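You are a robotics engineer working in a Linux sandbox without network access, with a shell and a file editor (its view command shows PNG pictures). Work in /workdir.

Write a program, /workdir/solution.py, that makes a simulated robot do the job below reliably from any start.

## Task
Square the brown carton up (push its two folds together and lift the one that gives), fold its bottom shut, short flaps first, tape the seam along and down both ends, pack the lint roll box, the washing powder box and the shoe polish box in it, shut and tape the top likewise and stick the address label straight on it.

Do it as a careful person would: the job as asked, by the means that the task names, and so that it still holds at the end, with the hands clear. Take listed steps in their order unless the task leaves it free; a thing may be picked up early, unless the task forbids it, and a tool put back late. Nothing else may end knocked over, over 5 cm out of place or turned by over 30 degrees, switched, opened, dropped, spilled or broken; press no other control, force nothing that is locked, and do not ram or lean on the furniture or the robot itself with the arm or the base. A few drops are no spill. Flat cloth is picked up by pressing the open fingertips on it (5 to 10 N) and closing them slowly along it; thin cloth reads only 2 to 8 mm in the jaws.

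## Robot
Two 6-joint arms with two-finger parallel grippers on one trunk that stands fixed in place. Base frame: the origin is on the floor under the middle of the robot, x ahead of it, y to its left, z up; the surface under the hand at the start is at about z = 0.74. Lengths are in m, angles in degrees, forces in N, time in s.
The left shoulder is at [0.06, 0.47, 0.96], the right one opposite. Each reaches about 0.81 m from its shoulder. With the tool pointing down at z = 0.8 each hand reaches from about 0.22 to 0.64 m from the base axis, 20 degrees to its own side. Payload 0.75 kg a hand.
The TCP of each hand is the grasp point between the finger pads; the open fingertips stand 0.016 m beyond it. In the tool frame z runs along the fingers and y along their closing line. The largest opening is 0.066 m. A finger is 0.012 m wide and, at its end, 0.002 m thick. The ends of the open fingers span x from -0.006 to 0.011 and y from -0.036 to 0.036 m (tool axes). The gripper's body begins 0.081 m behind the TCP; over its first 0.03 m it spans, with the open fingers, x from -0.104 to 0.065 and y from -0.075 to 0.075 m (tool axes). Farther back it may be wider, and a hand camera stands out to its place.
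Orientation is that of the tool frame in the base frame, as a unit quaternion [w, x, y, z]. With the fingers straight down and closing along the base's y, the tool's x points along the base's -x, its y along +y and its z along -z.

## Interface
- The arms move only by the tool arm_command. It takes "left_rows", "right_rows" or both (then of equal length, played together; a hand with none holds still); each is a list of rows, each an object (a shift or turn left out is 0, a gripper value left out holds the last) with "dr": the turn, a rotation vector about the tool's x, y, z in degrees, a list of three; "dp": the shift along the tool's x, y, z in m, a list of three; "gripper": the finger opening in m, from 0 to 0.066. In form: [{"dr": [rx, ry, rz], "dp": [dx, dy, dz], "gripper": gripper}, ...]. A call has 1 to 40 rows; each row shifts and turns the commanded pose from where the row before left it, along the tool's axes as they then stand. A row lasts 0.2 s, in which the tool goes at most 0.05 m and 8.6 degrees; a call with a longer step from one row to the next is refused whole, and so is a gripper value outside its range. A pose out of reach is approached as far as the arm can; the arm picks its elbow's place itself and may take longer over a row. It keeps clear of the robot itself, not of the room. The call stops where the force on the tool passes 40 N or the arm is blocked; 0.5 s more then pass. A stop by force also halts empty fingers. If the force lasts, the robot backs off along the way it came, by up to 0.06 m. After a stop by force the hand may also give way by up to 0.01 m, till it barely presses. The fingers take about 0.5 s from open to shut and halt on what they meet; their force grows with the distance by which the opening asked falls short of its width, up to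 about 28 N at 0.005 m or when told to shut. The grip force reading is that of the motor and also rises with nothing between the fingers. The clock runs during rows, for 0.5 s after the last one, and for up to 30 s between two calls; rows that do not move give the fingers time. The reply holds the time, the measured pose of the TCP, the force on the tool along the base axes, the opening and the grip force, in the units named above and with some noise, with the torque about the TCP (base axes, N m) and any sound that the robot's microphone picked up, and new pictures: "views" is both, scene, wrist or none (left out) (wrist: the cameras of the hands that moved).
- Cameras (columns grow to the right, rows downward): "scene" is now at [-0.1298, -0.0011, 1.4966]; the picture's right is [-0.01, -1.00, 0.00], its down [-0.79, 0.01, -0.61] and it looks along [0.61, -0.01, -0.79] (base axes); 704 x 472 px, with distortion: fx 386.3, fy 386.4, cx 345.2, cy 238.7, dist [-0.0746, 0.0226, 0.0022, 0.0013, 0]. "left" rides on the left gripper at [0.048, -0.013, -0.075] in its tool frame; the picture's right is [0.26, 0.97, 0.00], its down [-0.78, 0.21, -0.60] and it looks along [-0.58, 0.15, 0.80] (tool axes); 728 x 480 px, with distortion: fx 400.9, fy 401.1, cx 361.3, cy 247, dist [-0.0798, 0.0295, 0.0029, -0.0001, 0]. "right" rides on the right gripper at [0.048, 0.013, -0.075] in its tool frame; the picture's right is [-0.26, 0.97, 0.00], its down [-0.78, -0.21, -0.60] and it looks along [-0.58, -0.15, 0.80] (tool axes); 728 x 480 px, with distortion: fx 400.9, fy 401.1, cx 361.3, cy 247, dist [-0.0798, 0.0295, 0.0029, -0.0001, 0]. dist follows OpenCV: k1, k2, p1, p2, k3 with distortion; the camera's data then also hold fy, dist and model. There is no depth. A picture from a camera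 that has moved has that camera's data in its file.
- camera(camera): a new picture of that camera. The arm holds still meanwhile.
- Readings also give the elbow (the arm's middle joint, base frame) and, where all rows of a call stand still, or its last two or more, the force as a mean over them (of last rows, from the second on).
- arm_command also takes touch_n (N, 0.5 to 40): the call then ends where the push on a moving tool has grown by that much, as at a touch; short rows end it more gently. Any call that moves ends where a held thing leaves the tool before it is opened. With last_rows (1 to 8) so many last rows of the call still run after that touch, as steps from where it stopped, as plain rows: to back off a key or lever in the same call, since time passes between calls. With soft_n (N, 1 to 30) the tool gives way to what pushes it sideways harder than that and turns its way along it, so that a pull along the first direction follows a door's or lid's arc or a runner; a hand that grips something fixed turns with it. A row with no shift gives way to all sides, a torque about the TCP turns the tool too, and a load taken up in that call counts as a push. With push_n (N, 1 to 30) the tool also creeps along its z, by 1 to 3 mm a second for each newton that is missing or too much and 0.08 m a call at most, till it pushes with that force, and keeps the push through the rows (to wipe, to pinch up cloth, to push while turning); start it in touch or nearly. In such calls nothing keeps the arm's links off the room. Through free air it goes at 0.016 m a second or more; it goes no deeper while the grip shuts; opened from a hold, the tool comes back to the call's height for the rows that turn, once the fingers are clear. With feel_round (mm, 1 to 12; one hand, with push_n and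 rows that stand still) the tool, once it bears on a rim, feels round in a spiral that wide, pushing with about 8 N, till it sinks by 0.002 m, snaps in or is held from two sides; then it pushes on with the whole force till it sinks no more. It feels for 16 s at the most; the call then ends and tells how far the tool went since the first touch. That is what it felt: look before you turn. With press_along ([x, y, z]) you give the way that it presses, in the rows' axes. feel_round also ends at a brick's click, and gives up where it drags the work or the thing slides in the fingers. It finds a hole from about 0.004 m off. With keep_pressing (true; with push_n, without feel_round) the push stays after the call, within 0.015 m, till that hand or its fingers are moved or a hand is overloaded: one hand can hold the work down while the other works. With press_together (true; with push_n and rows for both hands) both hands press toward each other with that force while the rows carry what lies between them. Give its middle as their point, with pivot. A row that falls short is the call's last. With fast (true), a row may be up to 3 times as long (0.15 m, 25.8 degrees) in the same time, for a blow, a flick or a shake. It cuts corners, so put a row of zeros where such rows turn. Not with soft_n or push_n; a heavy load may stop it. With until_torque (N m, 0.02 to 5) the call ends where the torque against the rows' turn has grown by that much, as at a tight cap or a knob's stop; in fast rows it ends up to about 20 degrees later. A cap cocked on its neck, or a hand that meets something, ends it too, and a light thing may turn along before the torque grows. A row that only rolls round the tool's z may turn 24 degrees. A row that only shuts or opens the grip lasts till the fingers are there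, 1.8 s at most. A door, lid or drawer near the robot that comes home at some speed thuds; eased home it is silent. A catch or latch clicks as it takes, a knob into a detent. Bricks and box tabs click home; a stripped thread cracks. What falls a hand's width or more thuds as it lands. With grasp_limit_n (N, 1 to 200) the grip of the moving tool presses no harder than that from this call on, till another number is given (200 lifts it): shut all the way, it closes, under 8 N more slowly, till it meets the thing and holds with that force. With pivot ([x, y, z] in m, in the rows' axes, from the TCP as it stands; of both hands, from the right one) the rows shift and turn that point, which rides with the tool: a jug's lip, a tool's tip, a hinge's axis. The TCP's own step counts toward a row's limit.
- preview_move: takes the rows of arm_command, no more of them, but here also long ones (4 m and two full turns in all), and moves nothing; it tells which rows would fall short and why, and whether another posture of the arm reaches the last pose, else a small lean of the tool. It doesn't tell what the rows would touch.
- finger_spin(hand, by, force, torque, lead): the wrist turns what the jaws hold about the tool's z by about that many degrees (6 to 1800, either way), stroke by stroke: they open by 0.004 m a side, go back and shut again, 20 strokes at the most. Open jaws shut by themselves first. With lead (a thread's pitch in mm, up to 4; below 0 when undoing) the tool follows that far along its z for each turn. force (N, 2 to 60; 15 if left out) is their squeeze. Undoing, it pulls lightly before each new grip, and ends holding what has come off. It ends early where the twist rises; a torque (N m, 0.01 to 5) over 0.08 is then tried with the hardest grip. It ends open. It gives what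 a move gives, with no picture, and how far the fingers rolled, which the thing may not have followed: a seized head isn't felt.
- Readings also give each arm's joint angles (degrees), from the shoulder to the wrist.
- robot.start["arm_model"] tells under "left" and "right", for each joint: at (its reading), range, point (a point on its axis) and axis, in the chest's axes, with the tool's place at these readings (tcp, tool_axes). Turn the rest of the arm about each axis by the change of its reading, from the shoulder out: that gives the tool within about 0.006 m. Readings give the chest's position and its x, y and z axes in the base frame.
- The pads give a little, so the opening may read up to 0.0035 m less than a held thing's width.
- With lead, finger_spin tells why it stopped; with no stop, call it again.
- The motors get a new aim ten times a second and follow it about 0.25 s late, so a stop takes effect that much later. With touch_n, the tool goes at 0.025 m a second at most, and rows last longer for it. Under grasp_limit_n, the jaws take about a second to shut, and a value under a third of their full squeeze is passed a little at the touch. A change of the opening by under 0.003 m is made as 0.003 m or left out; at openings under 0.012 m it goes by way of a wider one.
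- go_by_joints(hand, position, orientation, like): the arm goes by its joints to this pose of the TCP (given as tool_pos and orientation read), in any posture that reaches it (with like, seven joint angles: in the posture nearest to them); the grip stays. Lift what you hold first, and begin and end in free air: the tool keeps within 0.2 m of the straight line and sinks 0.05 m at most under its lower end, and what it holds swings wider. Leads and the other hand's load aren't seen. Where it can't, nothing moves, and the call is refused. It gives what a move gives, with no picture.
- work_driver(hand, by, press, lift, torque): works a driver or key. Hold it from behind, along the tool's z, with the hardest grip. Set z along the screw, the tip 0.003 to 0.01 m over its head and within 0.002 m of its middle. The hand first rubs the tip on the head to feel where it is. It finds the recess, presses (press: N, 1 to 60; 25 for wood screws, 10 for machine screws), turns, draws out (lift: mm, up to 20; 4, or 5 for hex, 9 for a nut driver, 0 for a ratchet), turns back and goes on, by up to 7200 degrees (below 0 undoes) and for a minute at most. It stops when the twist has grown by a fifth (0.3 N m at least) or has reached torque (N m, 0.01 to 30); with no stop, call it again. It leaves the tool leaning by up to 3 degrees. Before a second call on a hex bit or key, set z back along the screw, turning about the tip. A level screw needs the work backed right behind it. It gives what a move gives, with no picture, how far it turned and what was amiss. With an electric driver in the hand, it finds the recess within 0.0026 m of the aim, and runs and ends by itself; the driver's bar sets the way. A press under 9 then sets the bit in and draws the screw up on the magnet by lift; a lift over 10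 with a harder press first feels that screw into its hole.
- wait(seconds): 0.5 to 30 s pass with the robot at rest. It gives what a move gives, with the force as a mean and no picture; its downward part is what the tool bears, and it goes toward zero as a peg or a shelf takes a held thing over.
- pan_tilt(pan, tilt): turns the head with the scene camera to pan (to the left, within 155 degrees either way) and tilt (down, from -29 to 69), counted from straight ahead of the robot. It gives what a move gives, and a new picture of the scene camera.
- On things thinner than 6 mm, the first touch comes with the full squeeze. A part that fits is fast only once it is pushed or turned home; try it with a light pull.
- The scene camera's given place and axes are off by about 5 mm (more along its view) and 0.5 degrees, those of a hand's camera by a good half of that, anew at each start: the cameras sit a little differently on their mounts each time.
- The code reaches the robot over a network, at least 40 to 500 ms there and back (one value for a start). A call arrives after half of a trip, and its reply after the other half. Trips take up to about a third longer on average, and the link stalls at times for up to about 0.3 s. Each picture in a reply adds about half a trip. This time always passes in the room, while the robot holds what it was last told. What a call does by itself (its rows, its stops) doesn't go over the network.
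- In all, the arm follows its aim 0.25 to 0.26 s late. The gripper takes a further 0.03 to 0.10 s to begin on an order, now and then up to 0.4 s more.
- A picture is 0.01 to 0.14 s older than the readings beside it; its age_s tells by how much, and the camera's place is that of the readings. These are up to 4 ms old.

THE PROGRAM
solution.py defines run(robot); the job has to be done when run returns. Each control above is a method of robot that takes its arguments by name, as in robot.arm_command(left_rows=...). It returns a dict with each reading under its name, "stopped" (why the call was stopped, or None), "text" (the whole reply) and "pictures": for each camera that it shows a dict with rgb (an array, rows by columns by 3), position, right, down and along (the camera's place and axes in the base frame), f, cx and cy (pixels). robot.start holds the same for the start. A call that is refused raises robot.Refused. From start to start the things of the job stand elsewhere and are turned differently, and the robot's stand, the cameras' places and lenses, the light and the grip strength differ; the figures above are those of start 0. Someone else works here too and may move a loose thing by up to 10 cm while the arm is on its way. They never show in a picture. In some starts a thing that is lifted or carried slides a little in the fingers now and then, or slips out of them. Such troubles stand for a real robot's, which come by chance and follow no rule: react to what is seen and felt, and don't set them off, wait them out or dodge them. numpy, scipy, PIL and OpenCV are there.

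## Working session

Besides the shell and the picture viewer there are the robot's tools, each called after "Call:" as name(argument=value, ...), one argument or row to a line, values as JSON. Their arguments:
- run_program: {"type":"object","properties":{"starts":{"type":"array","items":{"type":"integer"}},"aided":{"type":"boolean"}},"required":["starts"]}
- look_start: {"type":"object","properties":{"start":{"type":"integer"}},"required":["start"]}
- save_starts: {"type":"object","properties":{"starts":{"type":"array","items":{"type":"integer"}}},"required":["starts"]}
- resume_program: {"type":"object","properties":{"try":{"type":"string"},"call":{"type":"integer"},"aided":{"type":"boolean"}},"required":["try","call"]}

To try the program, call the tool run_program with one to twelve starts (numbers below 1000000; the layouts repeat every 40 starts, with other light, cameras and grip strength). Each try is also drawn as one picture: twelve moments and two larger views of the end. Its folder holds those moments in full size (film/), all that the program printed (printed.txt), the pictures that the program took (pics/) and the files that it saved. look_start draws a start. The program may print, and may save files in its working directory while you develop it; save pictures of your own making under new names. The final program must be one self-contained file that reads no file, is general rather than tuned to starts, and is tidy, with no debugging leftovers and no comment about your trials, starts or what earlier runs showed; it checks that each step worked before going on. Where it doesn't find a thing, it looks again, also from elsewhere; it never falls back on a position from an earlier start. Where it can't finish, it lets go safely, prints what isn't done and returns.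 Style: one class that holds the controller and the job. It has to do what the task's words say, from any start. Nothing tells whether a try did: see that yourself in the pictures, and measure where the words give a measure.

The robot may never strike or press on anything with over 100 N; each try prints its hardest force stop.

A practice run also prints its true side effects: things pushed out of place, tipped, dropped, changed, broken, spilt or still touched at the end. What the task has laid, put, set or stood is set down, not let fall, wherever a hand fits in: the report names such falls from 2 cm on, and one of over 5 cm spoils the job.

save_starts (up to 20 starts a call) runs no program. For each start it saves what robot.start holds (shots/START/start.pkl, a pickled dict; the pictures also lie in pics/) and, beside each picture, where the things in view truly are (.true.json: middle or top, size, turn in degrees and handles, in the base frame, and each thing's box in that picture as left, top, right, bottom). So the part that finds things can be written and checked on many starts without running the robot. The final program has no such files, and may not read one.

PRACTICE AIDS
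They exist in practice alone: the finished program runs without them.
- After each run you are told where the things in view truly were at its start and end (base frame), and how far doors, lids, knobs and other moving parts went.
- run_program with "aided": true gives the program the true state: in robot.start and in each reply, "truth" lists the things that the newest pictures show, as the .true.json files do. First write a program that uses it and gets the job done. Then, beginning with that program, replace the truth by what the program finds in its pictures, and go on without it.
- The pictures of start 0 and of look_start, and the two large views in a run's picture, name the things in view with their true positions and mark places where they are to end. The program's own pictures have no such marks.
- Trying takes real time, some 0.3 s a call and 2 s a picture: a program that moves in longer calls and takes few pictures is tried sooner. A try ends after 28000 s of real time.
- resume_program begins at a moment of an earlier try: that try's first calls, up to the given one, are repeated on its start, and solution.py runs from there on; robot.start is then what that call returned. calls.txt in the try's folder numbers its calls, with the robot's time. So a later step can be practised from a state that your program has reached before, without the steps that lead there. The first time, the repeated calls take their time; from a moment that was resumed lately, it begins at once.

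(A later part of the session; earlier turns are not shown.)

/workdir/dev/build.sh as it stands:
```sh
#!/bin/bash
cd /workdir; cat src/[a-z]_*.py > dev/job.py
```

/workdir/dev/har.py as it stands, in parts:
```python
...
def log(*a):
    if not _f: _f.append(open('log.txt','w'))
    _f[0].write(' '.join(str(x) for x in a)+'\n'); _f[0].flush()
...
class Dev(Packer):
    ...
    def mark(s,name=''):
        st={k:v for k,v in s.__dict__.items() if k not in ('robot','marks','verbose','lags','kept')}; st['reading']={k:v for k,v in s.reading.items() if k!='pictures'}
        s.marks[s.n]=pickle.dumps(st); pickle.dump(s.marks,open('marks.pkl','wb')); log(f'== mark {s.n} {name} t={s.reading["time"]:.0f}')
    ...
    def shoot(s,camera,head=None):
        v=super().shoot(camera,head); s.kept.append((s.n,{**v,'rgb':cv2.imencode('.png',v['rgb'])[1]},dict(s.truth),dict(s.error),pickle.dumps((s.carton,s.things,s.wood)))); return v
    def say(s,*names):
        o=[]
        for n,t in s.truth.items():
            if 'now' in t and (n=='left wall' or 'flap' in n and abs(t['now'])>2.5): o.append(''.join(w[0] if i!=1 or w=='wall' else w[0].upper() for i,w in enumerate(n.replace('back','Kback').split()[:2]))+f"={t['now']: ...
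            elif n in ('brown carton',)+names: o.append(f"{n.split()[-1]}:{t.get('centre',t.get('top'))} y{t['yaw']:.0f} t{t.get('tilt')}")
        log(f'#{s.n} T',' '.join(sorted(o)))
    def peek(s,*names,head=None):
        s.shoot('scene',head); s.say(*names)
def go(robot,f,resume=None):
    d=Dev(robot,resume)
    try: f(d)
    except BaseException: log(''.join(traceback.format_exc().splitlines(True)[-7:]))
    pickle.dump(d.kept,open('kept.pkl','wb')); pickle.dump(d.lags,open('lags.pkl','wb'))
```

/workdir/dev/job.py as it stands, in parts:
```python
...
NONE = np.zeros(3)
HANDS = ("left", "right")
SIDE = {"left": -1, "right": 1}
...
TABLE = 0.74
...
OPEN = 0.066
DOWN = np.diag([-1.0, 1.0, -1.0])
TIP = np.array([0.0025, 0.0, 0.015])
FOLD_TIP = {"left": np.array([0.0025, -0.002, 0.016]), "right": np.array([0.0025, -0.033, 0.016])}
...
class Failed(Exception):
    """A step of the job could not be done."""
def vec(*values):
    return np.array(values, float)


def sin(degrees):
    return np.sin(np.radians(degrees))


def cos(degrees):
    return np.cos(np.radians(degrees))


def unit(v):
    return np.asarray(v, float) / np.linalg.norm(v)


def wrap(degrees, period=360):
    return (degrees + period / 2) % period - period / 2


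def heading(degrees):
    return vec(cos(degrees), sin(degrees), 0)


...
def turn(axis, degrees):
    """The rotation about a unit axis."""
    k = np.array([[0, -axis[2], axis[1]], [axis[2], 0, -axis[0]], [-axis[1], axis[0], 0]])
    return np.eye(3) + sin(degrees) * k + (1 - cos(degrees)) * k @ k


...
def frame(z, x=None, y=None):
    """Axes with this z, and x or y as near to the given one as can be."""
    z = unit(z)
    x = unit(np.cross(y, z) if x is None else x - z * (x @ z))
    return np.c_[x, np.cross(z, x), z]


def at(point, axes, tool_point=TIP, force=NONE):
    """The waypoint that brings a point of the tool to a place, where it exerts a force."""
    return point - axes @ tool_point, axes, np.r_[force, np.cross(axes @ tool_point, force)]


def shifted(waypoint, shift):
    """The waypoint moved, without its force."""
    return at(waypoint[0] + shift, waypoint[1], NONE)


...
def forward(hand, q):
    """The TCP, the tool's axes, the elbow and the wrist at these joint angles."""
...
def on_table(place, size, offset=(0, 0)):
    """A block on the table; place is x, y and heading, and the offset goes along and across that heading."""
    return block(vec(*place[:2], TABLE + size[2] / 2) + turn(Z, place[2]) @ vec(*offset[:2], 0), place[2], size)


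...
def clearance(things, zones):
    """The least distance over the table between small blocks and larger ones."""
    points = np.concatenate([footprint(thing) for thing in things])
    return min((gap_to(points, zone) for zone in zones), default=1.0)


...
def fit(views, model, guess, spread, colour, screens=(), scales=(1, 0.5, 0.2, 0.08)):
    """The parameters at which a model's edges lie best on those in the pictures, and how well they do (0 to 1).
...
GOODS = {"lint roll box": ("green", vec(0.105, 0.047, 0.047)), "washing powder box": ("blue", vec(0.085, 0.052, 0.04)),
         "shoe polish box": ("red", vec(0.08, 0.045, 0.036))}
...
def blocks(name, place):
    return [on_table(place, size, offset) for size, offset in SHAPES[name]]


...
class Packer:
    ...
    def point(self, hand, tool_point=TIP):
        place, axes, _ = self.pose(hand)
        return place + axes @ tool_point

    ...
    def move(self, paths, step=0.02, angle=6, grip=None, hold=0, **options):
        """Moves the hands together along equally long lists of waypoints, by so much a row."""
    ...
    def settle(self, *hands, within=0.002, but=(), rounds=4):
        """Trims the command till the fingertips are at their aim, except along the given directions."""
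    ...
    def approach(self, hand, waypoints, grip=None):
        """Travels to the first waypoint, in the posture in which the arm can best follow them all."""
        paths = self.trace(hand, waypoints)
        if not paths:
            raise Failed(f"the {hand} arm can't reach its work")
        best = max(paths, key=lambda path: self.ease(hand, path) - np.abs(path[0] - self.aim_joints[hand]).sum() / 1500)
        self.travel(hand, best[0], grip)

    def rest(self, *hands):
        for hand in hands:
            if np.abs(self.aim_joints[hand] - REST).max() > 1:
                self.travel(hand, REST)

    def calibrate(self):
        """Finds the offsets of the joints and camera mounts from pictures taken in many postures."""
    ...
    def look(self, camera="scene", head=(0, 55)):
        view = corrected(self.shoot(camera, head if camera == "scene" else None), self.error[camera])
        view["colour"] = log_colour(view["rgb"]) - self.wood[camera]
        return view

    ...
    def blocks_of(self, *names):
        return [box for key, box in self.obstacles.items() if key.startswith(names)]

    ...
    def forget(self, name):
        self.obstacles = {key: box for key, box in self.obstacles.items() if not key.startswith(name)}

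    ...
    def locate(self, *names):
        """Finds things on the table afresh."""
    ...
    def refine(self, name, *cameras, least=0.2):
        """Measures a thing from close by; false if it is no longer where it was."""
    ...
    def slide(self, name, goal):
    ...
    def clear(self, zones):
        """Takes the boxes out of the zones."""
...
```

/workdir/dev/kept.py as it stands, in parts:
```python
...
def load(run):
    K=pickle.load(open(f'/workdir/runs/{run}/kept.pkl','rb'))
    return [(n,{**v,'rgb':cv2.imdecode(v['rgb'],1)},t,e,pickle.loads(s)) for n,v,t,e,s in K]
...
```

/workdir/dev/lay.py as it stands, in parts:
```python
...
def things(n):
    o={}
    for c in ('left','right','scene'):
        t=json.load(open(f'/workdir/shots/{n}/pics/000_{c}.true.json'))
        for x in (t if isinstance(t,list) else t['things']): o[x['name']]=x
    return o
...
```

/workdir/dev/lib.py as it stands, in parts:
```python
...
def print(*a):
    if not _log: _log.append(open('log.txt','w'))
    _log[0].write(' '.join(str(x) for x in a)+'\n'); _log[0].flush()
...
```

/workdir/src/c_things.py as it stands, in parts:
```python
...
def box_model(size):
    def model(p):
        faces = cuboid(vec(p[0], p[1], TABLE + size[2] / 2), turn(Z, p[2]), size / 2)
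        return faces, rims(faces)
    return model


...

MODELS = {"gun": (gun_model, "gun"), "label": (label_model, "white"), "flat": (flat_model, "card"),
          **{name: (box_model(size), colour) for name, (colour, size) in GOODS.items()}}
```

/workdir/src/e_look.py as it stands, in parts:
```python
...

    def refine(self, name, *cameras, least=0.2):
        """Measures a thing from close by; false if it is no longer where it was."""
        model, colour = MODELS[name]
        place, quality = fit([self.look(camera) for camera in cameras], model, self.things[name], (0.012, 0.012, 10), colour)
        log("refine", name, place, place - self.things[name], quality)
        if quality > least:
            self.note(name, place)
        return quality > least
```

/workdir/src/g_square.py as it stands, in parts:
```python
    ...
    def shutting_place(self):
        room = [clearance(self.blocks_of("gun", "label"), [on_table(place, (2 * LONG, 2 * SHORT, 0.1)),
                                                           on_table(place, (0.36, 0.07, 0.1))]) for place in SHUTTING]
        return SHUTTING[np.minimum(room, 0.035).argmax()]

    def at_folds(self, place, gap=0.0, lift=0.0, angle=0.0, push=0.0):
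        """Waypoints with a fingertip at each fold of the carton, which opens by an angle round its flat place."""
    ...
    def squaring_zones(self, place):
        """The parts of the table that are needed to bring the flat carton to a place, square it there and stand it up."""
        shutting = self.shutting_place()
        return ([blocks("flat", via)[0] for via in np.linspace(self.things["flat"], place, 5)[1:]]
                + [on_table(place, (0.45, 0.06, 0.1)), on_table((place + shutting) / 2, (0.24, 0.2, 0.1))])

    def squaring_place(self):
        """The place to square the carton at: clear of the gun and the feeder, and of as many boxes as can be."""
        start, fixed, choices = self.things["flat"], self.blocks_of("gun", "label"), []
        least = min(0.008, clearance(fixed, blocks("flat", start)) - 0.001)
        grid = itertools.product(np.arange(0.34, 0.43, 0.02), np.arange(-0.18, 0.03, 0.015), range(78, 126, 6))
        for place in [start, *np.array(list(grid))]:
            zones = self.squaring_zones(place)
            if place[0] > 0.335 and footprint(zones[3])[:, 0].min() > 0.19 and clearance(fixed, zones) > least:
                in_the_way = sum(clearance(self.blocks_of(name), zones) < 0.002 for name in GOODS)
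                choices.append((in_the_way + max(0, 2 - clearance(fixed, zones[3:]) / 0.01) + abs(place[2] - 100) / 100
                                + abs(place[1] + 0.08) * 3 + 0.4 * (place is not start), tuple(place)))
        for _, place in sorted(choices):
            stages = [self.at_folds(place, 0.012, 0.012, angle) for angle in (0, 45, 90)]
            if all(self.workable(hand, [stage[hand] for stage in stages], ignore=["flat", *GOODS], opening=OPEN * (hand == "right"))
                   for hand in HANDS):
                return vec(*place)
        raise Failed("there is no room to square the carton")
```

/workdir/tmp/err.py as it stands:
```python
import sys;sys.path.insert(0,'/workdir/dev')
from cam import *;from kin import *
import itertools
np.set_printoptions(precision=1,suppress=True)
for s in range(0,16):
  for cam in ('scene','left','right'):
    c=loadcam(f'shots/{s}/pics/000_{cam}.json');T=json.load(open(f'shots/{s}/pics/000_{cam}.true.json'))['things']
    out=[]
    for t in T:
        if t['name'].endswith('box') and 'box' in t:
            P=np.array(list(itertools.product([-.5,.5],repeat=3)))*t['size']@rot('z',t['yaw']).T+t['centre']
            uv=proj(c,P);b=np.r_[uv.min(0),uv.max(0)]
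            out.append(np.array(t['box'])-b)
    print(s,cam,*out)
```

View /workdir/tmp/m.png

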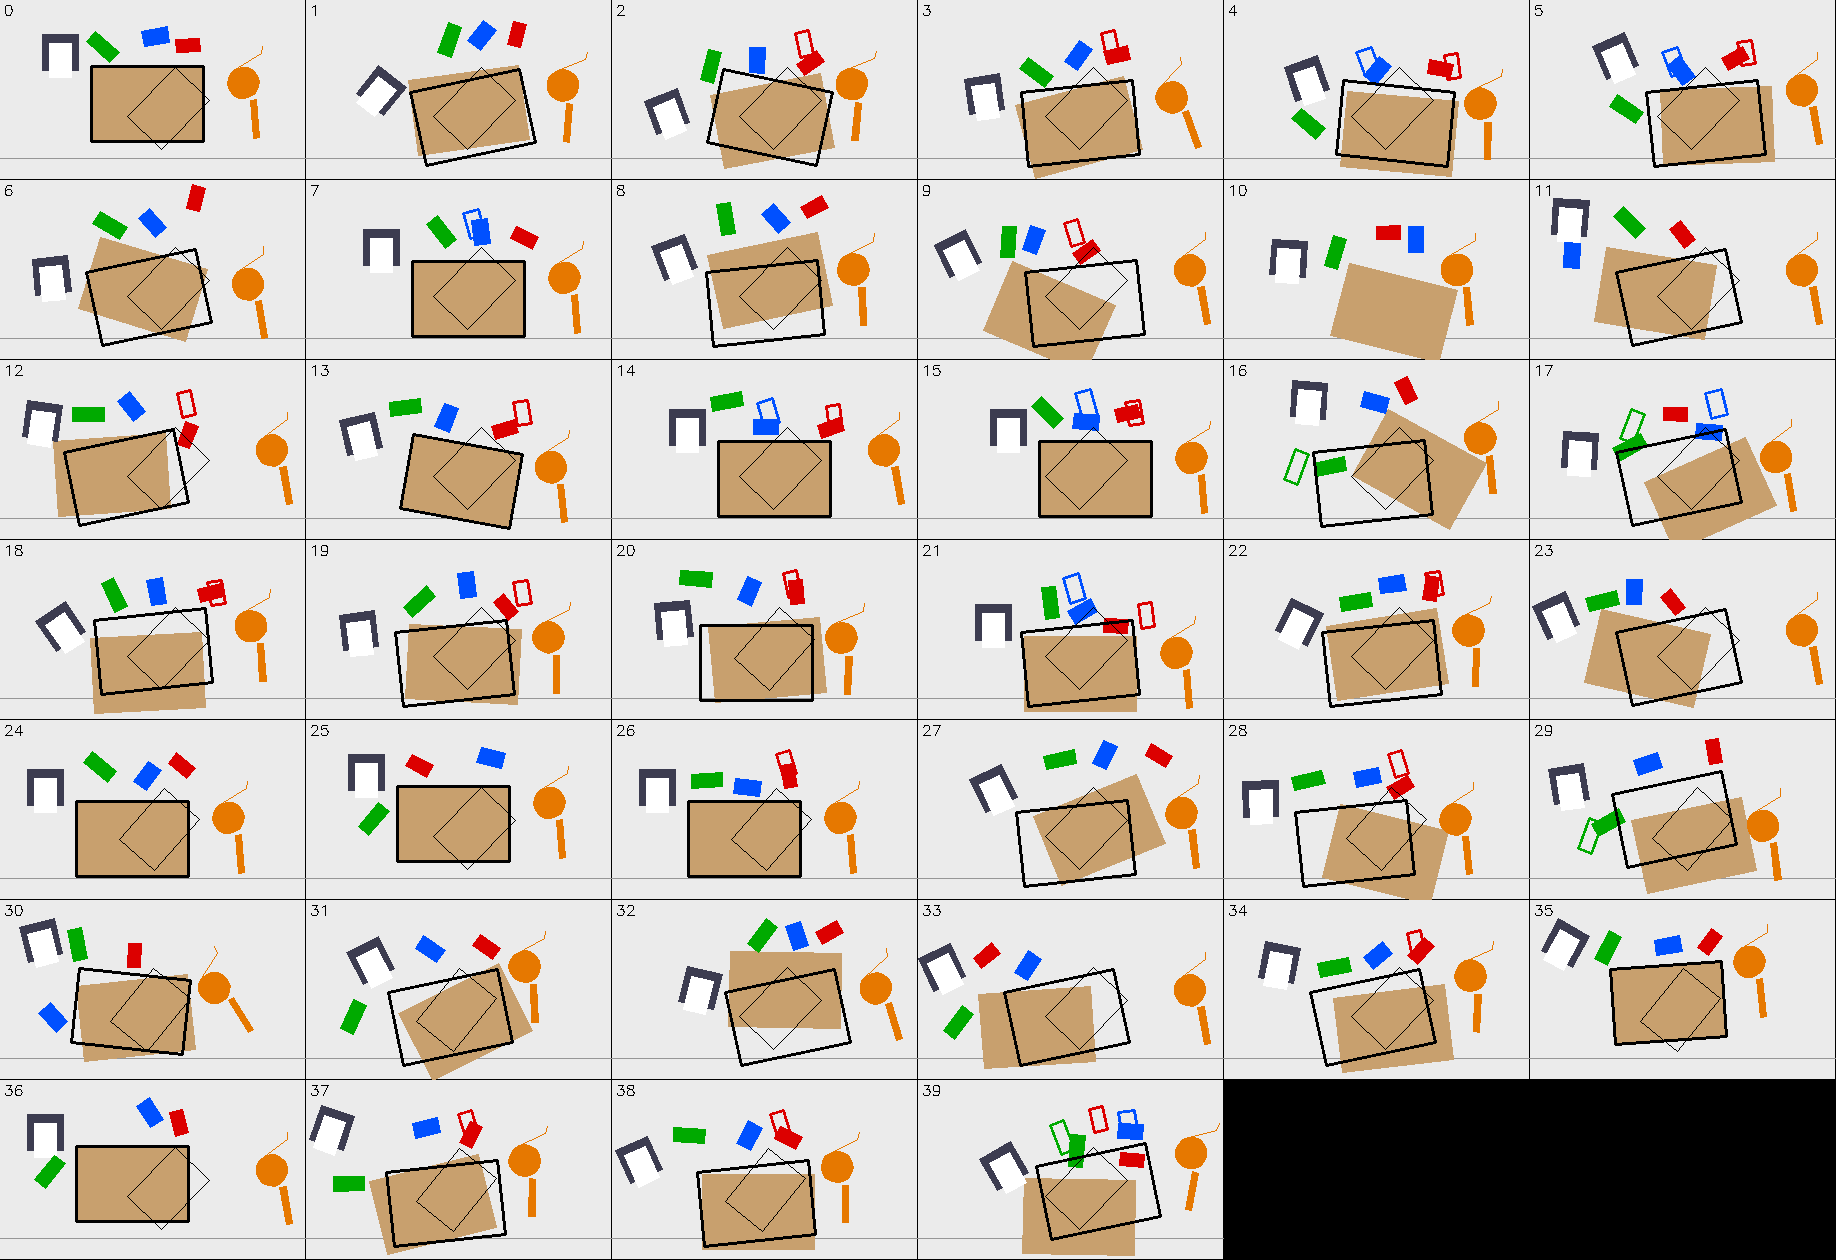

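```bash
cd /workdir; python3 - <<'E'
s=open('src/g_square.py').read()
s=s.replace('''        least = min(0.008, clearance(fixed, blocks("flat", start)) - 0.001)
''','''        least = min(0.008, clearance(fixed, blocks("flat", start)))
''').replace('''and clearance(fixed, zones) > least:''','''and clearance(fixed, zones[3:]) > 0:''').replace('''+ abs(place[1] + 0.08) * 3 + 0.4''','''+ max(0, least - clearance(fixed, zones)) / 0.003 + abs(place[1] + 0.08) * 3
                                + 0.4''')
s+='''
    def make_room(self):
        """Clears the boxes away and slides the flat carton to where it can be squared."""
        for _ in range(5):
            place, shutting = self.squaring_place(), self.shutting_place()
            self.clear(self.squaring_zones(place) + [on_table(shutting, (0.26, 0.19, 0.1)), on_table(shutting, (0.38, 0.08, 0.1))])
            if np.all(np.abs(place - self.things["flat"]) < (0.008, 0.008, 3)):
                return
            self.slide("flat", place)
        raise Failed("the flat carton doesn't get to a free place")

    def open_up(self, height):
        """Pushes the folds together, with the right fingertip at a height, and lifts the right one; false if it stays down."""
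        place = self.things["flat"]
        for hand, opening in (("left", 0), ("right", OPEN)):
            self.approach(hand, [self.at_folds(place, 0.012, lift, angle)[hand] for lift, angle in ((0.07, 0), (0.01, 0), (0.01, 90))],
                          opening)
        if not self.refine("flat", "scene", *HANDS, least=0.12) or np.linalg.norm(self.things["flat"][:2] - place[:2]) > 0.012:
            return False
        place = self.things["flat"]

        def both(stages, lifts=(0, 0), press=(0, 0), **options):
            return self.move({hand: [at(w[0] + lift * Z + w[1] @ FOLD_TIP[hand], w[1], FOLD_TIP[hand], w[2][:3] - down * Z)
                                     for w in (self.at_folds(place, *stage)[hand] for stage in stages)]
                              for hand, lift, down in zip(HANDS, lifts, press)}, **options)

        both([(0.01, 0.012)])
        self.settle(*HANDS, within=0.0015)
        both([(0.01, -0.002)], press=(4, 4), step=0.005, hold=2)
        left, right = (self.point(hand, FOLD_TIP[hand])[2] - TABLE for hand in HANDS)
        log("table", left, right)
        both([(0.008, 0)], (left + 0.001, right + height), hold=1)
        self.settle("right", within=0.0008)
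        for push in (4, 10, 18):
            both([(0, 0, 0, push)], (left, right + height), (4, 0), step=0.005, hold=1)
            self.settle("right", within=0.001, but=[heading(place[2])], rounds=1)
        both([(0, 0, angle, push) for angle, push in ((6, 18), (12, 18), (20, 14), (30, 8))], (left, right + height - 0.005), (2, 0),
             step=0.005, hold=1)
        span = self.point("left", FOLD_TIP["left"]) - self.point("right", FOLD_TIP["right"])
        tube = place + heading(place[2]) * 0.066
        quality = [fit([view], tube_model, (*tube, angle), (0.01, 0.01, 3, 4), "card")[1] for view in [self.look()] for angle in (30, 4)]
        log("span", span, quality); self.say()
        if quality[0] < quality[1]:
            both([(0.03, 0.08, 30)])
            return False
        both([(0, 0, angle, 4) for angle in range(40, 91, 10)], (left, right + 0.003), step=0.008, hold=1)
        self.things["tube"] = vec(*(place - heading(place[2]) * 0.01), 90)
        return True

    def fit_tube(self):
        self.things["tube"], quality = fit([self.look()], tube_model, self.things["tube"], (0.02, 0.02, 8, 15), "card")
        log("tube", self.things["tube"], quality); self.say()
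        if quality < 0.12:
            raise Failed("the opened carton is lost from sight")
        self.obstacles["carton"] = on_table(self.things["tube"], (0.24, 0.25, 0.157))
        return self.things["tube"]

    def overbend(self, angle):
        """Presses on the opened carton and carries its top past square and back, so that the creases stay square."""
        tube = self.things["tube"]
        along, tip = heading(tube[2]), FOLD_TIP["right"] * (1, -1, 1)
        axes = frame(along * sin(5) - Z * cos(5), y=along)

        def top(lean, force):
            return at(vec(*tube[:2], TABLE + 0.005) - along * 0.05 + 0.152 * (Z * sin(lean) - along * cos(lean)), axes, tip, force)

        self.go("right", top(tube[3], -2 * Z), top(tube[3], -15 * Z), step=0.006, angle=3)
        self.go("left", shifted(self.aim["left"], 0.01 * along + 0.01 * Z), shifted(self.aim["left"], 0.03 * along + 0.1 * Z),
                shifted(self.aim["left"], 0.14 * along + 0.16 * Z))
        self.peek()
        self.go("right", *(top(lean, along - 13 * Z) for lean in np.linspace(tube[3], angle, 6)), step=0.008, hold=1)
        self.peek()
        self.go("right", *(top(lean, -10 * Z) for lean in np.linspace(angle, 95, 5)), step=0.008)
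        self.peek()
        self.go("right", top(95, NONE), shifted(top(95, NONE), 0.05 * Z), step=0.01)
'''
open('src/g_square.py','w').write(s)
E
dev/build.sh; cat > solution.py <<'E'
import sys; sys.path.insert(0,'/workdir/dev')
from har import *
def f(d):
    d.calibrate(); d.locate('gun','label','flat',*GOODS); d.forget('unseen'); d.check(); d.mark('found')
    d.make_room(); d.check(); d.mark('room')
    log(d.open_up(.008)); d.mark('open'); d.forget('flat'); d.fit_tube(); d.overbend(128); d.rest(*HANDS); d.fit_tube(); d.mark('square')
def run(robot): go(robot,f)
E
python3 - <<'E'
s=open('/workdir/dev/har.py').read()
s=s.replace('''    def peek(''','''    def check(s):
        o=[]
        for n,p in s.things.items():
            t=s.truth.get({'gun':'red tape gun','label':'address label','flat':'inside'}.get(n,n))
            if not t or not s.blocks_of(n): continue
            c=vec(*t['top'][:2],0)+turn(Z,t['yaw'])@vec(.075,.045,0) if n=='flat' else t['centre']
            o.append(f"{n[:4]} {(p[0]-c[0])*1000:.0f},{(p[1]-c[1])*1000:.0f},{wrap(p[2]-t['yaw']-90*(n not in('flat','gun')),180):.0f}")
        log('err',*o)
    def peek(''')
open('/workdir/dev/har.py','w').write(s)
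E
cat > dev/logs.sh <<'E'
#!/bin/bash
# logs of the latest run: logs.sh [tail] [width]
cd /workdir; N=$(ls runs | sed 's/_.*//' | sort -n | tail -1); for r in runs/${N}_*; do echo "--- $r"; tail -${1:-40} $r/log.txt | cut -c1-${2:-220}; done
E
chmod +x dev/logs.sh
```

```text
(no output)
```

Call:
run_program(
  starts=[17,0],
  aided=true,
)

```text
start 17: the program ran to its end; ended at 352 s after 158 calls; force stops 0; side effects: none; picture: runs/073_start17/film.png
truly, at the start (base frame, m): lint roll box middle [0.461, 0.088, 0.763], turned -150.0 degrees; brown carton inside top [0.232, -0.129, 0.818], turned -66.0 degrees; washing powder box middle [0.512, -0.175, 0.76], turned 176.0 degrees; shoe polish box middle [0.571, -0.063, 0.758], turned -2.0 degrees; address label middle [0.423, 0.256, 0.815], turned -93.0 degrees; brown carton back wall middle [0.334, -0.247, 0.751], turned to 178.0 degrees (shut 90.0, open 0.0); label feeder middle [0.449, 0.255, 0.777], turned -93.0 degrees; brown carton left top flap middle [0.335, -0.043, 0.748], turned to 0.0 degrees (shut 90.0, open 0.0); brown carton back top flap middle [0.415, -0.21, 0.751], turned to 0.0 degrees (shut 90.0, open 0.0); brown carton left wall middle [0.258, -0.078, 0.748], turned to 2.0 degrees (shut 90.0, open 0.0); brown carton front top flap middle [0.353, -0.074, 0.742], turned to 0.0 degrees (shut 90.0, open 0.0); brown carton back bottom flap middle [0.253, -0.284, 0.751], turned to 0.0 degrees (shut 90.0, open 0.0); brown carton left bottom flap middle [0.18, -0.113, 0.748], turned to 0.0 degrees (shut 90.0, open 0.0); red tape gun middle [0.397, -0.414, 0.769], turned 10.0 degrees
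truly, at the end (base frame, m): lint roll box middle [0.545, 0.076, 0.763], turned -110.0 degrees; brown carton inside top [0.232, -0.129, 0.818], turned -66.0 degrees; washing powder box middle [0.612, -0.203, 0.76], turned 91.0 degrees; shoe polish box middle [0.571, -0.063, 0.758], turned -2.0 degrees; address label middle [0.423, 0.256, 0.815], turned -93.0 degrees; twin castor middle [0.455, 0.482, 0.784], turned -90.0 degrees; twin castor middle [0.455, 0.559, 0.784], turned -90.0 degrees; red tape gun middle [0.397, -0.414, 0.769], turned 10.0 degrees; twin castor middle [0.535, 0.482, 0.784], turned -90.0 degrees; twin castor middle [0.535, 0.558, 0.784], turned -90.0 degrees; castor block middle [0.495, 0.53, 0.753], turned -90.0 degrees; label feeder middle [0.449, 0.255, 0.777], turned -93.0 degrees; brown carton back bottom flap middle [0.253, -0.284, 0.751], turned to 0.0 degrees (shut 90.0, open 0.0); brown carton back wall middle [0.334, -0.247, 0.751], turned to 178.0 degrees (shut 90.0, open 0.0)
truly, parts that move: brown carton back wall turns from 90 (shut) to 0 (open) degrees: 178 at the start, 178 to 178 on the way, 178 at the end; brown carton left top flap turns from 90 (shut) to 0 (open) degrees: 0 at the start, 0 to 0 on the way, 0 at the end; brown carton back top flap turns from 90 (shut) to 0 (open) degrees: 0 at the start, 0 to 0 on the way, 0 at the end; brown carton left wall turns from 90 (shut) to 0 (open) degrees: 2 at the start, 2 to 2 on the way, 2 at the end; brown carton front top flap turns from 90 (shut) to 0 (open) degrees: 0 at the start, 0 to 0 on the way, 0 at the end; brown carton back bottom flap turns from 90 (shut) to 0 (open) degrees: 0 at the start, 0 to 0 on the way, 0 at the end; brown carton left bottom flap turns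 from 90 (shut) to 0 (open) degrees: 0 at the start, 0 to 0 on the way, 0 at the end; brown carton front bottom flap turns from 90 (shut) to 0 (open) degrees: 0 at the start, 0 to 0 on the way, 0 at the end

start 0: the program ran to its end; ended at 186 s after 115 calls; force stops 0; side effects: none; picture: runs/073_start0/film.png
truly, at the start (base frame, m): brown carton middle [0.405, 0.005, 0.742], turned -90.0 degrees; lint roll box middle [0.595, 0.079, 0.763], turned 138.0 degrees; brown carton inside top [0.36, 0.005, 0.818], turned -90.0 degrees; washing powder box middle [0.629, -0.098, 0.76], turned 10.0 degrees; shoe polish box middle [0.6, -0.205, 0.758], turned -177.0 degrees; address label middle [0.55, 0.22, 0.815], turned -90.0 degrees; brown carton back bottom flap middle [0.316, -0.145, 0.751], turned to 0.0 degrees (shut 90.0, open 0.0); brown carton back wall middle [0.405, -0.145, 0.751], turned to 178.0 degrees (shut 90.0, open 0.0); brown carton left bottom flap middle [0.32, 0.04, 0.748], turned to 0.0 degrees (shut 90.0, open 0.0); brown carton front bottom flap middle [0.316, 0.005, 0.742], turned to 0.0 degrees (shut 90.0, open 0.0); brown carton back top flap middle [0.494, -0.145, 0.751], turned to 0.0 degrees (shut 90.0, open 0.0); brown carton left wall middle [0.405, 0.04, 0.748], turned to 2.0 degrees (shut 90.0, open 0.0); brown carton left top flap middle [0.49, 0.04, 0.748], turned to 0.0 degrees (shut 90.0, open 0.0); brown carton front top flap middle [0.494, 0.005, 0.742], turned to 0.0 degrees (shut 90.0, open 0.0); label feeder middle [0.576, 0.22, 0.777], turned -90.0 degrees; red tape gun middle [0.444, -0.403, 0.769], turned 5.0 degrees
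truly, at the end (base frame, m): brown carton middle [0.397, -0.03, 0.742], turned -84.0 degrees; lint roll box middle [0.595, 0.079, 0.763], turned 138.0 degrees; brown carton inside top [0.352, -0.035, 0.819], turned -84.0 degrees; washing powder box middle [0.629, -0.098, 0.76], turned 10.0 degrees; shoe polish box middle [0.6, -0.205, 0.758], turned -177.0 degrees; address label middle [0.55, 0.22, 0.815], turned -90.0 degrees; brown carton left wall middle [0.393, 0.005, 0.748], turned to 2.0 degrees (shut 90.0, open 0.0); brown carton back wall middle [0.412, -0.18, 0.751], turned to 178.0 degrees (shut 90.0, open 0.0); brown carton left top flap middle [0.478, 0.013, 0.748], turned to 0.0 degrees (shut 90.0, open 0.0); brown carton back top flap middle [0.5, -0.171, 0.751], turned to 0.0 degrees (shut 90.0, open 0.0); label feeder middle [0.576, 0.22, 0.777], turned -90.0 degrees; brown carton back bottom flap middle [0.323, -0.189, 0.751], turned to 0.0 degrees (shut 90.0, open 0.0); brown carton left bottom flap middle [0.309, -0.004, 0.748], turned to 0.0 degrees (shut 90.0, open 0.0); brown carton front top flap middle [0.485, -0.021, 0.742], turned to -0.0 degrees (shut 90.0, open 0.0); red tape gun middle [0.444, -0.403, 0.769], turned 5.0 degrees; brown carton front bottom flap middle [0.308, -0.039, 0.742], turned to -0.0 degrees (shut 90.0, open 0.0)
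truly, parts that move: brown carton back bottom flap turns from 90 (shut) to 0 (open) degrees: 0 at the start, 0 to 0 on the way, 0 at the end; brown carton back wall turns from 90 (shut) to 0 (open) degrees: 178 at the start, 178 to 178 on the way, 178 at the end; brown carton left bottom flap turns from 90 (shut) to 0 (open) degrees: 0 at the start, 0 to 0 on the way, 0 at the end; brown carton front bottom flap turns from 90 (shut) to 0 (open) degrees: 0 at the start, 0 to 0 on the way, -0 at the end; brown carton back top flap turns from 90 (shut) to 0 (open) degrees: 0 at the start, 0 to 0 on the way, 0 at the end; brown carton left wall turns from 90 (shut) to 0 (open) degrees: 2 at the start, 2 to 2 on the way, 2 at the end; brown carton left top flap turns from 90 (shut) to 0 (open) degrees: 0 at the start, 0 to 0 on the way, 0 at the end; brown carton front top flap turns from 90 (shut) to 0 (open) degrees: 0 at the start, 0 to 0 on the way, -0 at the end
```

```bash
cd /workdir; dev/logs.sh
```

```text
--- runs/073_start0
err gun 5,1,-0 labe -0,2,0 flat 2,0,2 lint 2,1,-1 wash 3,1,-3 shoe 3,1,-1
== mark 86 found t=128
err gun 5,1,-0 labe -0,2,0 flat 2,0,2 lint 2,1,-1 wash 3,1,-3 shoe 3,1,-1
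== mark 86 room t=128
refine flat [ 0.406 -0.067 90.599] [-0.     0.003 -1.019] 0.20374714444201295
table 0.0019258304573522844 0.0027164224900341205
span [-0.017  0.313 -0.062] [np.float64(0.0655802370951238), np.float64(0.21561001726964976)]
#113 T carton:[0.397, -0.03, 0.742] y-84 t0 lw=2
False
== mark 114 open t=186
  File "solution.py", line 6, in f
    log(d.open_up(.008)); d.mark('open'); d.forget('flat'); d.fit_tube(); d.overbend(128); d.rest(*HANDS); d.fit_tube(); d.mark('square')
                                                            ~~~~~~~~~~^^
  File "/workdir/dev/job.py", line 1200, in fit_tube
    self.things["tube"], quality = fit([self.look()], tube_model, self.things["tube"], (0.02, 0.02, 8, 15), "card")
                                                                  ~~~~~~~~~~~^^^^^^^^
KeyError: 'tube'

--- runs/073_start17
err gun -4,7,0 labe -9,-1,1 flat -10,4,1 lint -8,0,-1 wash -7,3,-2 shoe -7,3,1
== mark 86 found t=162
refine washing powder box [ 0.502 -0.177 85.25 ] [-0.003 -0.004  1.308] 0.6009800944621738
refine lint roll box [  0.452   0.091 120.67 ] [-0.001  0.003  1.246] 0.7162659201504004
refine flat [  0.294  -0.177 114.857] [ 0.001 -0.002  0.123] 0.19295197601690098
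refine flat [  0.295  -0.176 115.202] [ 0.001 -0.001  0.389] 0.19646585166792743
refine flat [  0.294  -0.177 114.812] [ 0.    -0.002  0.117] 0.1976520240322764
refine flat [  0.295  -0.176 115.552] [ 0.002 -0.001  0.763] 0.18685244528430023
refine flat [  0.293  -0.178 114.713] [ 0.    -0.002 -0.039] 0.19828117394078562
         ~^^^
  File "solution.py", line 5, in f
    d.make_room(); d.check(); d.mark('room')
    ~~~~~~~~~~~^^
  File "/workdir/dev/job.py", line 1159, in make_room
    raise Failed("the flat carton doesn't get to a free place")
job.Failed: the flat carton doesn't get to a free place
```

```bash
cd /workdir; grep -E "^(0|4|10|18|15) |^\{| T " runs/014_start0/log.txt | sed -E 's/[fKlr][BT]=-?0\.[0-4] ?//g; s/inside.*tNone//' | cut -c1-150 | head -24; python3 - <<'E'
import sys; sys.path.insert(0,'/workdir/dev')
from kept import *
L=pickle.load(open('/workdir/runs/073_start0/lags.pkl','rb'))
for h,q,dq,drag,trim,F in L[-24:]:
    a,b=forward(h,q),forward(h,q-dq); t=FOLD_TIP[h]
    print(h[0],((b[0]+b[1]@t-(0,0,.74))*1000).round(1),((a[0]+a[1]@t-b[0]-b[1]@t)*1000).round(1),F[:3].round())
L=pickle.load(open('/workdir/runs/073_start17/lags.pkl','rb'))
for h,q,dq,drag,trim,F in L[-7:]:
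    a,b=forward(h,q),forward(h,q-dq); t=TIP
    print(h[0],((b[0]+b[1]@t-(0,0,.74))*1000).round(1),((a[0]+a[1]@t-b[0]-b[1]@t)*1000).round(1),F[:3].round())
E
```

```text
{'left': np.float64(0.7406945556647705), 'right': np.float64(0.738429630444897)}
0 left err [  1.1 -12.9   0. ] [-16.34, 20.86, 24.96]
0 right err [ 1.  -0.3  1.3] [0.34, 0.24, -3.84]
#11 T Kw=178.0 brown carton:[0.405, 0.005, 0.742] y-90.0 t0  lw=2.0
4 left err [-3.2 -9.4 -0.4] [-8.67, 15.46, 14.3]
4 right err [ 1.6 -3.6 -0.8] [0.0, -1.87, -3.71]
10 left err [-3.5 -6.3 -0.5] [-0.92, 13.82, 7.18]
10 right err [-0.9 -1.1 -0.9] [-0.61, -10.14, -2.81]
18 left err [-4.3 -5.6 -0.3] [2.4, 19.84, 3.17]
18 right err [-1.4 -0.9 -0.8] [0.61, -19.7, -1.75]
#15 T Kw=178.0 brown carton:[0.409, 0.008, 0.742] y-90.0 t0  lw=2.0
18 left err [-4.3 -5.5 -0.1] [5.38, 21.32, 7.28]
18 right err [-1.2 -0.5  2.4] [0.82, -19.79, -3.97]
#17 T Kw=175.1 brown carton:[0.409, 0.008, 0.742] y-91.0 t0  lw=4.9 
18 left err [-3.7 -4.5 -0.4] [5.5, 17.16, 2.98]
18 right err [-2.1  0.3  1.6] [-0.02, -16.91, -2.83]
#19 T Kw=168.7 brown carton:[0.409, 0.007, 0.742] y-90.0 t0  lw=11.3 
15 left err [-2.5 -4.1 -0.5] [3.44, 13.94, 1.4]
15 right err [-2.7  0.3 -0.2] [0.13, -14.52, -1.18]
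#21 T Kw=160.0 brown carton:[0.408, 0.006, 0.742] y-90.0 t0  lw=20.0 
#23 T Kw=150.3 brown carton:[0.408, 0.006, 0.742] y-90.0 t0  lw=29.7 
10 left err [-2.2 -4.1 -0.4] [3.63, 9.15, 6.43]
10 right err [-2.8 -1.1 -0.1] [1.16, -7.53, 1.72]
#25 T Kw=134.7 brown carton:[0.408, 0.006, 0.742] y-90.0 t0  lw=45.3 
r [ 406.5 -264.4    9.7] [1.9 1.2 2.3] [0. 0. 0.]
r [ 407.3 -264.    10.2] [1.2 0.8 1.8] [0. 0. 0.]
r [ 407.6 -263.4   11. ] [0.8 0.2 1. ] [0. 0. 0.]
l [404.6 131.3   1.9] [-0.3 -2.5 -3.9] [ 0.  0. -4.]
r [ 409.9 -262.5    2.7] [-1.5 -0.8 -4.7] [ 0.  0. -4.]
l [404.  129.7   3.7] [ 0.4 -2.9 -0.8] [0. 0. 0.]
r [ 407.9 -261.2   12.1] [ 0.5  0.  -1.3] [0. 0. 0.]
r [ 407.9 -261.2   12.1] [ 0.5  0.  -1.4] [0. 0. 0.]
r [ 408.2 -261.4   12.2] [ 0.2  0.2 -1.5] [0. 0. 0.]
r [ 409.1 -259.9   12.9] [-0.7 -1.3 -2.2] [0. 0. 0.]
r [ 410.7 -258.6   13.2] [-2.3 -2.6 -2.5] [0. 0. 0.]
l [401.3 123.5   2.3] [ 3.1 -4.8 -0.4] [ 0. -4. -4.]
r [ 409.5 -241.2   17.3] [ -1.2 -12.   -6.5] [-0.  4.  0.]
r [ 410.  -241.3   12.3] [ -1.6 -11.9  -1.6] [-0.  4.  0.]
l [391.5 102.9   2.8] [12.9 15.9 -0.9] [  0. -10.  -4.]
r [ 407.1 -232.3   13.5] [  1.2 -20.9  -2.7] [-0. 10.  0.]
r [ 409.1 -230.9   13.3] [ -0.8 -22.3  -2.6] [-0. 10.  0.]
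l [378.5  83.8   5.2] [25.9 35.  -3.3] [  0. -18.  -4.]
r [ 402.7 -212.6   14.9] [  5.6 -40.6  -4.2] [-0. 18.  0.]
r [ 407.2 -211.5   14.7] [  1.1 -41.7  -4. ] [-0. 18.  0.]
l [394.6  94.5   7.4] [ 9.9 14.8 -2.5] [ 0. -8. -0.]
r [ 411.5 -218.4   69.6] [ -3.2 -24.2  11.1] [-0.  8. -2.]
l [403.  142.2  78.9] [ 1.2 -2.9  4.1] [0. 0. 0.]
r [ 422.5 -267.5  143.9] [-14.   -5.1  11.1] [0. 0. 0.]
r [ 341.5 -520.4  338. ] [ 1.6  0.5 -1.4] [0. 0. 0.]
r [ 284.5 -178.5   49.9] [1.4 0.1 1.1] [0. 0. 0.]
r [ 344.2 -519.9  337.8] [-1.1  0.  -1.2] [0. 0. 0.]
r [ 284.  -176.9   51.3] [ 2.2 -1.6 -0.3] [0. 0. 0.]
r [ 344.1 -520.8  338.5] [-1.   0.9 -1.9] [0. 0. 0.]
r [ 284.8 -179.6   51.2] [ 1.3  1.2 -0.2] [0. 0. 0.]
r [ 342.1 -518.2  336.6] [ 1.  -1.7 -0. ] [0. 0. 0.]
```

```bash
cd /workdir; python3 - <<'E'
s=open('src/e_look.py').read()
s=s.replace('def refine(self, name, *cameras, least=0.2):','def refine(self, name, *cameras):').replace("model, colour = MODELS[name]\n","model, colour, least = MODELS[name]\n")
open('src/e_look.py','w').write(s)
s=open('src/c_things.py').read()
s=s.replace('(gun_model, "gun")','(gun_model, "gun", 0.2)').replace('(label_model, "white")','(label_model, "white", 0.3)').replace('(flat_model, "card")','(flat_model, "card", 0.12)').replace('(box_model(size), colour)','(box_model(size), colour, 0.35)')
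open('src/c_things.py','w').write(s)
s=open('src/g_square.py').read()
s=s.replace(', least=0.12)',')')
open('src/g_square.py','w').write(s)
E
dev/build.sh; cat > solution.py <<'E'
import sys; sys.path.insert(0,'/workdir/dev')
from har import *
def f(d):
    log(d.open_up(.003)); d.mark('open'); d.forget('flat'); d.fit_tube(); d.verbose=1; d.overbend(128); d.verbose=0; d.rest(*HANDS); d.fit_tube(); d.mark('square')
def run(robot): go(robot,f,('073_start0',86))
E
cat > dev/lags.py <<'E'
from kept import *
import glob
r=sorted(glob.glob('/workdir/runs/*'))[-1] if len(sys.argv)<4 else '/workdir/runs/'+sys.argv[3]
L=pickle.load(open(r+'/lags.pkl','rb'))
for h,q,dq,drag,trim,F in L[int(sys.argv[1]):int(sys.argv[2]) or None]:
    a,b=forward(h,q),forward(h,q-dq); t=FOLD_TIP[h]
    print(h[0],((b[0]+b[1]@t-(0,0,.74))*1000).round(1),((a[0]+a[1]@t-b[0]-b[1]@t)*1000).round(1),F[:3].round())
E
```

```text
(no output)
```

Call:
resume_program(
  try="073_start0",
  call=86,
  aided=true,
)

```text
start 0: the program ran to its end; ended at 175 s after 27 calls; force stops 0; side effects: none; picture: runs/074_start0/film.png
truly, at the start (base frame, m): brown carton middle [0.405, 0.005, 0.742], turned -90.0 degrees; lint roll box middle [0.595, 0.079, 0.763], turned 138.0 degrees; brown carton inside top [0.36, 0.005, 0.818], turned -90.0 degrees; washing powder box middle [0.629, -0.098, 0.76], turned 10.0 degrees; shoe polish box middle [0.6, -0.205, 0.758], turned -177.0 degrees; address label middle [0.55, 0.22, 0.815], turned -90.0 degrees; brown carton back bottom flap middle [0.316, -0.145, 0.751], turned to 0.0 degrees (shut 90.0, open 0.0); brown carton back wall middle [0.405, -0.145, 0.751], turned to 178.0 degrees (shut 90.0, open 0.0); brown carton left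 bottom flap middle [0.32, 0.04, 0.748], turned to 0.0 degrees (shut 90.0, open 0.0); brown carton front bottom flap middle [0.316, 0.005, 0.742], turned to 0.0 degrees (shut 90.0, open 0.0); brown carton back top flap middle [0.494, -0.145, 0.751], turned to 0.0 degrees (shut 90.0, open 0.0); brown carton left wall middle [0.405, 0.04, 0.748], turned to 2.0 degrees (shut 90.0, open 0.0); brown carton left top flap middle [0.49, 0.04, 0.748], turned to 0.0 degrees (shut 90.0, open 0.0); brown carton front top flap middle [0.494, 0.005, 0.742], turned to 0.0 degrees (shut 90.0, open 0.0); label feeder middle [0.576, 0.22, 0.777], turned -90.0 degrees; red tape gun middle [0.444, -0.403, 0.769], turned 5.0 degrees
truly, at the end (base frame, m): brown carton middle [0.4, 0.0, 0.742], turned -89.0 degrees; lint roll box middle [0.595, 0.079, 0.763], turned 138.0 degrees; brown carton inside top [0.356, 0.0, 0.818], turned -89.0 degrees; washing powder box middle [0.629, -0.098, 0.76], turned 10.0 degrees; shoe polish box middle [0.6, -0.205, 0.758], turned -177.0 degrees; address label middle [0.55, 0.22, 0.815], turned -90.0 degrees; brown carton left wall middle [0.4, 0.036, 0.748], turned to 2.0 degrees (shut 90.0, open 0.0); brown carton left top flap middle [0.484, 0.037, 0.749], turned to -1.1 degrees (shut 90.0, open 0.0); brown carton left bottom flap middle [0.315, 0.034, 0.749], turned to -0.9 degrees (shut 90.0, open 0.0); brown carton front top flap middle [0.489, 0.002, 0.742], turned to 0.8 degrees (shut 90.0, open 0.0); brown carton back wall middle [0.404, -0.149, 0.751], turned to 178.0 degrees (shut 90.0, open 0.0); brown carton right top flap middle [0.489, -0.183, 0.745], turned to 0.3 degrees (shut 90.0, open 0.0); label feeder middle [0.576, 0.22, 0.777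], turned -90.0 degrees; brown carton front bottom flap middle [0.311, -0.001, 0.742], turned to 0.7 degrees (shut 90.0, open 0.0); brown carton back top flap middle [0.492, -0.147, 0.751], turned to 0.1 degrees (shut 90.0, open 0.0); red tape gun middle [0.444, -0.403, 0.769], turned 5.0 degrees
truly, parts that move: brown carton back bottom flap turns from 90 (shut) to 0 (open) degrees: 0 at the start, 0 to 0 on the way, 0 at the end; brown carton back wall turns from 90 (shut) to 0 (open) degrees: 178 at the start, 178 to 178 on the way, 178 at the end; brown carton left bottom flap turns from 90 (shut) to 0 (open) degrees: 0 at the start, -0.9 to 0 on the way, -0.9 at the end; brown carton front bottom flap turns from 90 (shut) to 0 (open) degrees: 0 at the start, 0 to 0.7 on the way, 0.7 at the end; brown carton back top flap turns from 90 (shut) to 0 (open) degrees: 0 at the start, 0 to 0.1 on the way, 0.1 at the end; brown carton left wall turns from 90 (shut) to 0 (open) degrees: 2 at the start, 2 to 2 on the way, 2 at the end; brown carton left top flap turns from 90 (shut) to 0 (open) degrees: 0 at the start, -1.1 to 0 on the way, -1.1 at the end; brown carton front top flap turns from 90 (shut) to 0 (open) degrees: 0 at the start, 0 to 0.8 on the way, 0.8 at the end
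```

```bash
cd /workdir; dev/logs.sh; cd dev; python3 lags.py 8 26
```

```text
--- runs/074_start0
refine flat [ 0.406 -0.067 90.706] [-0.     0.003 -0.912] 0.2061000634970878
table 0.00218893266290221 0.0026305735404482666
span [-0.002  0.361 -0.062] [np.float64(0.18137395830518602), np.float64(0.21336804832042597)]
#111 T carton:[0.408, 0.003, 0.76] y-90 t10 lw=2
False
== mark 112 open t=174
  File "solution.py", line 4, in f
    log(d.open_up(.003)); d.mark('open'); d.forget('flat'); d.fit_tube(); d.verbose=1; d.overbend(128); d.verbose=0; d.rest(*HANDS); d.fit_tube(); d.mark('square')
                                                            ~~~~~~~~~~^^
  File "/workdir/dev/job.py", line 1200, in fit_tube
    self.things["tube"], quality = fit([self.look()], tube_model, self.things["tube"], (0.02, 0.02, 8, 15), "card")
                                                                  ~~~~~~~~~~~^^^^^^^^
KeyError: 'tube'

r [ 406.2 -263.8    9.3] [2.5 0.6 2.7] [0. 0. 0.]
l [404.3 129.3  10.3] [-0.4 -0.6  1.7] [0. 0. 0.]
r [ 406.8 -263.7    9.5] [1.9 0.5 2.5] [0. 0. 0.]
l [404.5 129.2  10.4] [-0.6 -0.4  1.6] [0. 0. 0.]
r [ 408.7 -263.4   10.8] [-0.1  0.2  1.2] [0. 0. 0.]
l [404.9 129.    2.2] [-1.1 -0.3 -4.2] [ 0.  0. -4.]
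r [ 411.1 -262.3    2.6] [-2.5 -1.  -4.6] [ 0.  0. -4.]
l [402.3 127.7   3.1] [ 1.6 -0.9  0.1] [0. 0. 0.]
r [ 409.8 -261.5    9.3] [-1.2  0.2 -3.7] [0. 0. 0.]
r [ 409.8 -260.5    9.4] [-1.2 -0.8 -3.8] [0. 0. 0.]
r [ 411.7 -259.5    9.6] [-3.1 -1.8 -3.9] [0. 0. 0.]
r [ 412.1 -259.1    9.6] [-3.5 -2.2 -3.9] [0. 0. 0.]
r [ 411.4 -259.3    9.1] [-2.7 -1.9 -3.5] [0. 0. 0.]
l [401.6 116.6   4.6] [ 2.3  2.1 -2.4] [ 0. -4. -4.]
r [ 408.7 -250.9    5.7] [-0.1 -2.4 -0.1] [-0.  4.  0.]
l [401.8 116.3   4.6] [ 2.2  2.4 -2.4] [  0. -10.  -4.]
r [ 409.5 -250.6    5.7] [-1.  -2.6 -0.1] [-0. 10.  0.]
l [403.1 115.1   4.8] [ 0.8  3.6 -2.6] [  0. -18.  -4.]
```

```bash
cd /workdir; cat > solution.py <<'E'
import sys; sys.path.insert(0,'/workdir/dev')
from har import *
def trial(d,ll,yaw,lam,tilt,h,F=18):
    place=d.things['flat']; a=heading(place[2])
    R={'left':frame(-a*sin(ll)-Z*cos(ll),y=a),'right':turn(Z,place[2]-90-yaw)@turn(X,lam)@turn(Y,-tilt)@DOWN}
    tip={'left':vec(.0025,-.002,.016),'right':vec(.0025+.006*(yaw>0),-.033,.016)}
    def W(hand,gap,z,th=0,push=0,down=0):
        m=vec(*place[:2],TABLE); fold=.15*(Z*sin(th)+a*(1-cos(th)))
        return at(m-SIDE[hand]*a*(.186+gap)+Z*z+fold*(hand=='right'),R[hand],tip[hand],SIDE[hand]*push*unit(.372*a-fold)-Z*down)
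    for hand,o in (('left',0),('right',OPEN)): d.approach(hand,[W(hand,.012,.05)],o)
    d.move({k:[W(k,.012,.012)] for k in HANDS}); d.settle(*HANDS,within=.0015)
    d.move({k:[W(k,.012,-.002,down=4)] for k in HANDS},step=.005,hold=2)
    z={k:d.point(k,tip[k])[2]-TABLE for k in HANDS}
    P=lambda th,F:{'left':[W('left',0,z['left'],th,F,7)],'right':[W('right',0,z['right']+h,th,F)]}
    for push in (4,10,F): d.move(P(0,push),step=.005,hold=1)
    o=[ll,yaw,lam,tilt,h,'z',[round((d.point(k,tip[k])[2]-TABLE-z[k])*1000,1) for k in HANDS]]
    for th in (4,8):
        d.move(P(th,F),step=.005,hold=1); d.shoot('scene'); o.append(d.truth['left wall']['now'])
    log(*o,d.reading['right_force'])
    d.move(P(1,6),step=.005); d.move({k:[W(k,.015,.006),W(k,.015,.08)] for k in HANDS}); d.refine('flat','scene')
def f(d):
    for v in ((10,45,12,10,.005),(20,45,12,10,.005),(30,45,12,10,.005),(40,45,12,10,.005),(40,0,20,0,.003),(30,0,20,0,.007),(10,0,20,0,.007)): trial(d,*v)
def run(robot): go(robot,f,('073_start0',86))
E
```

```text
(no output)
```

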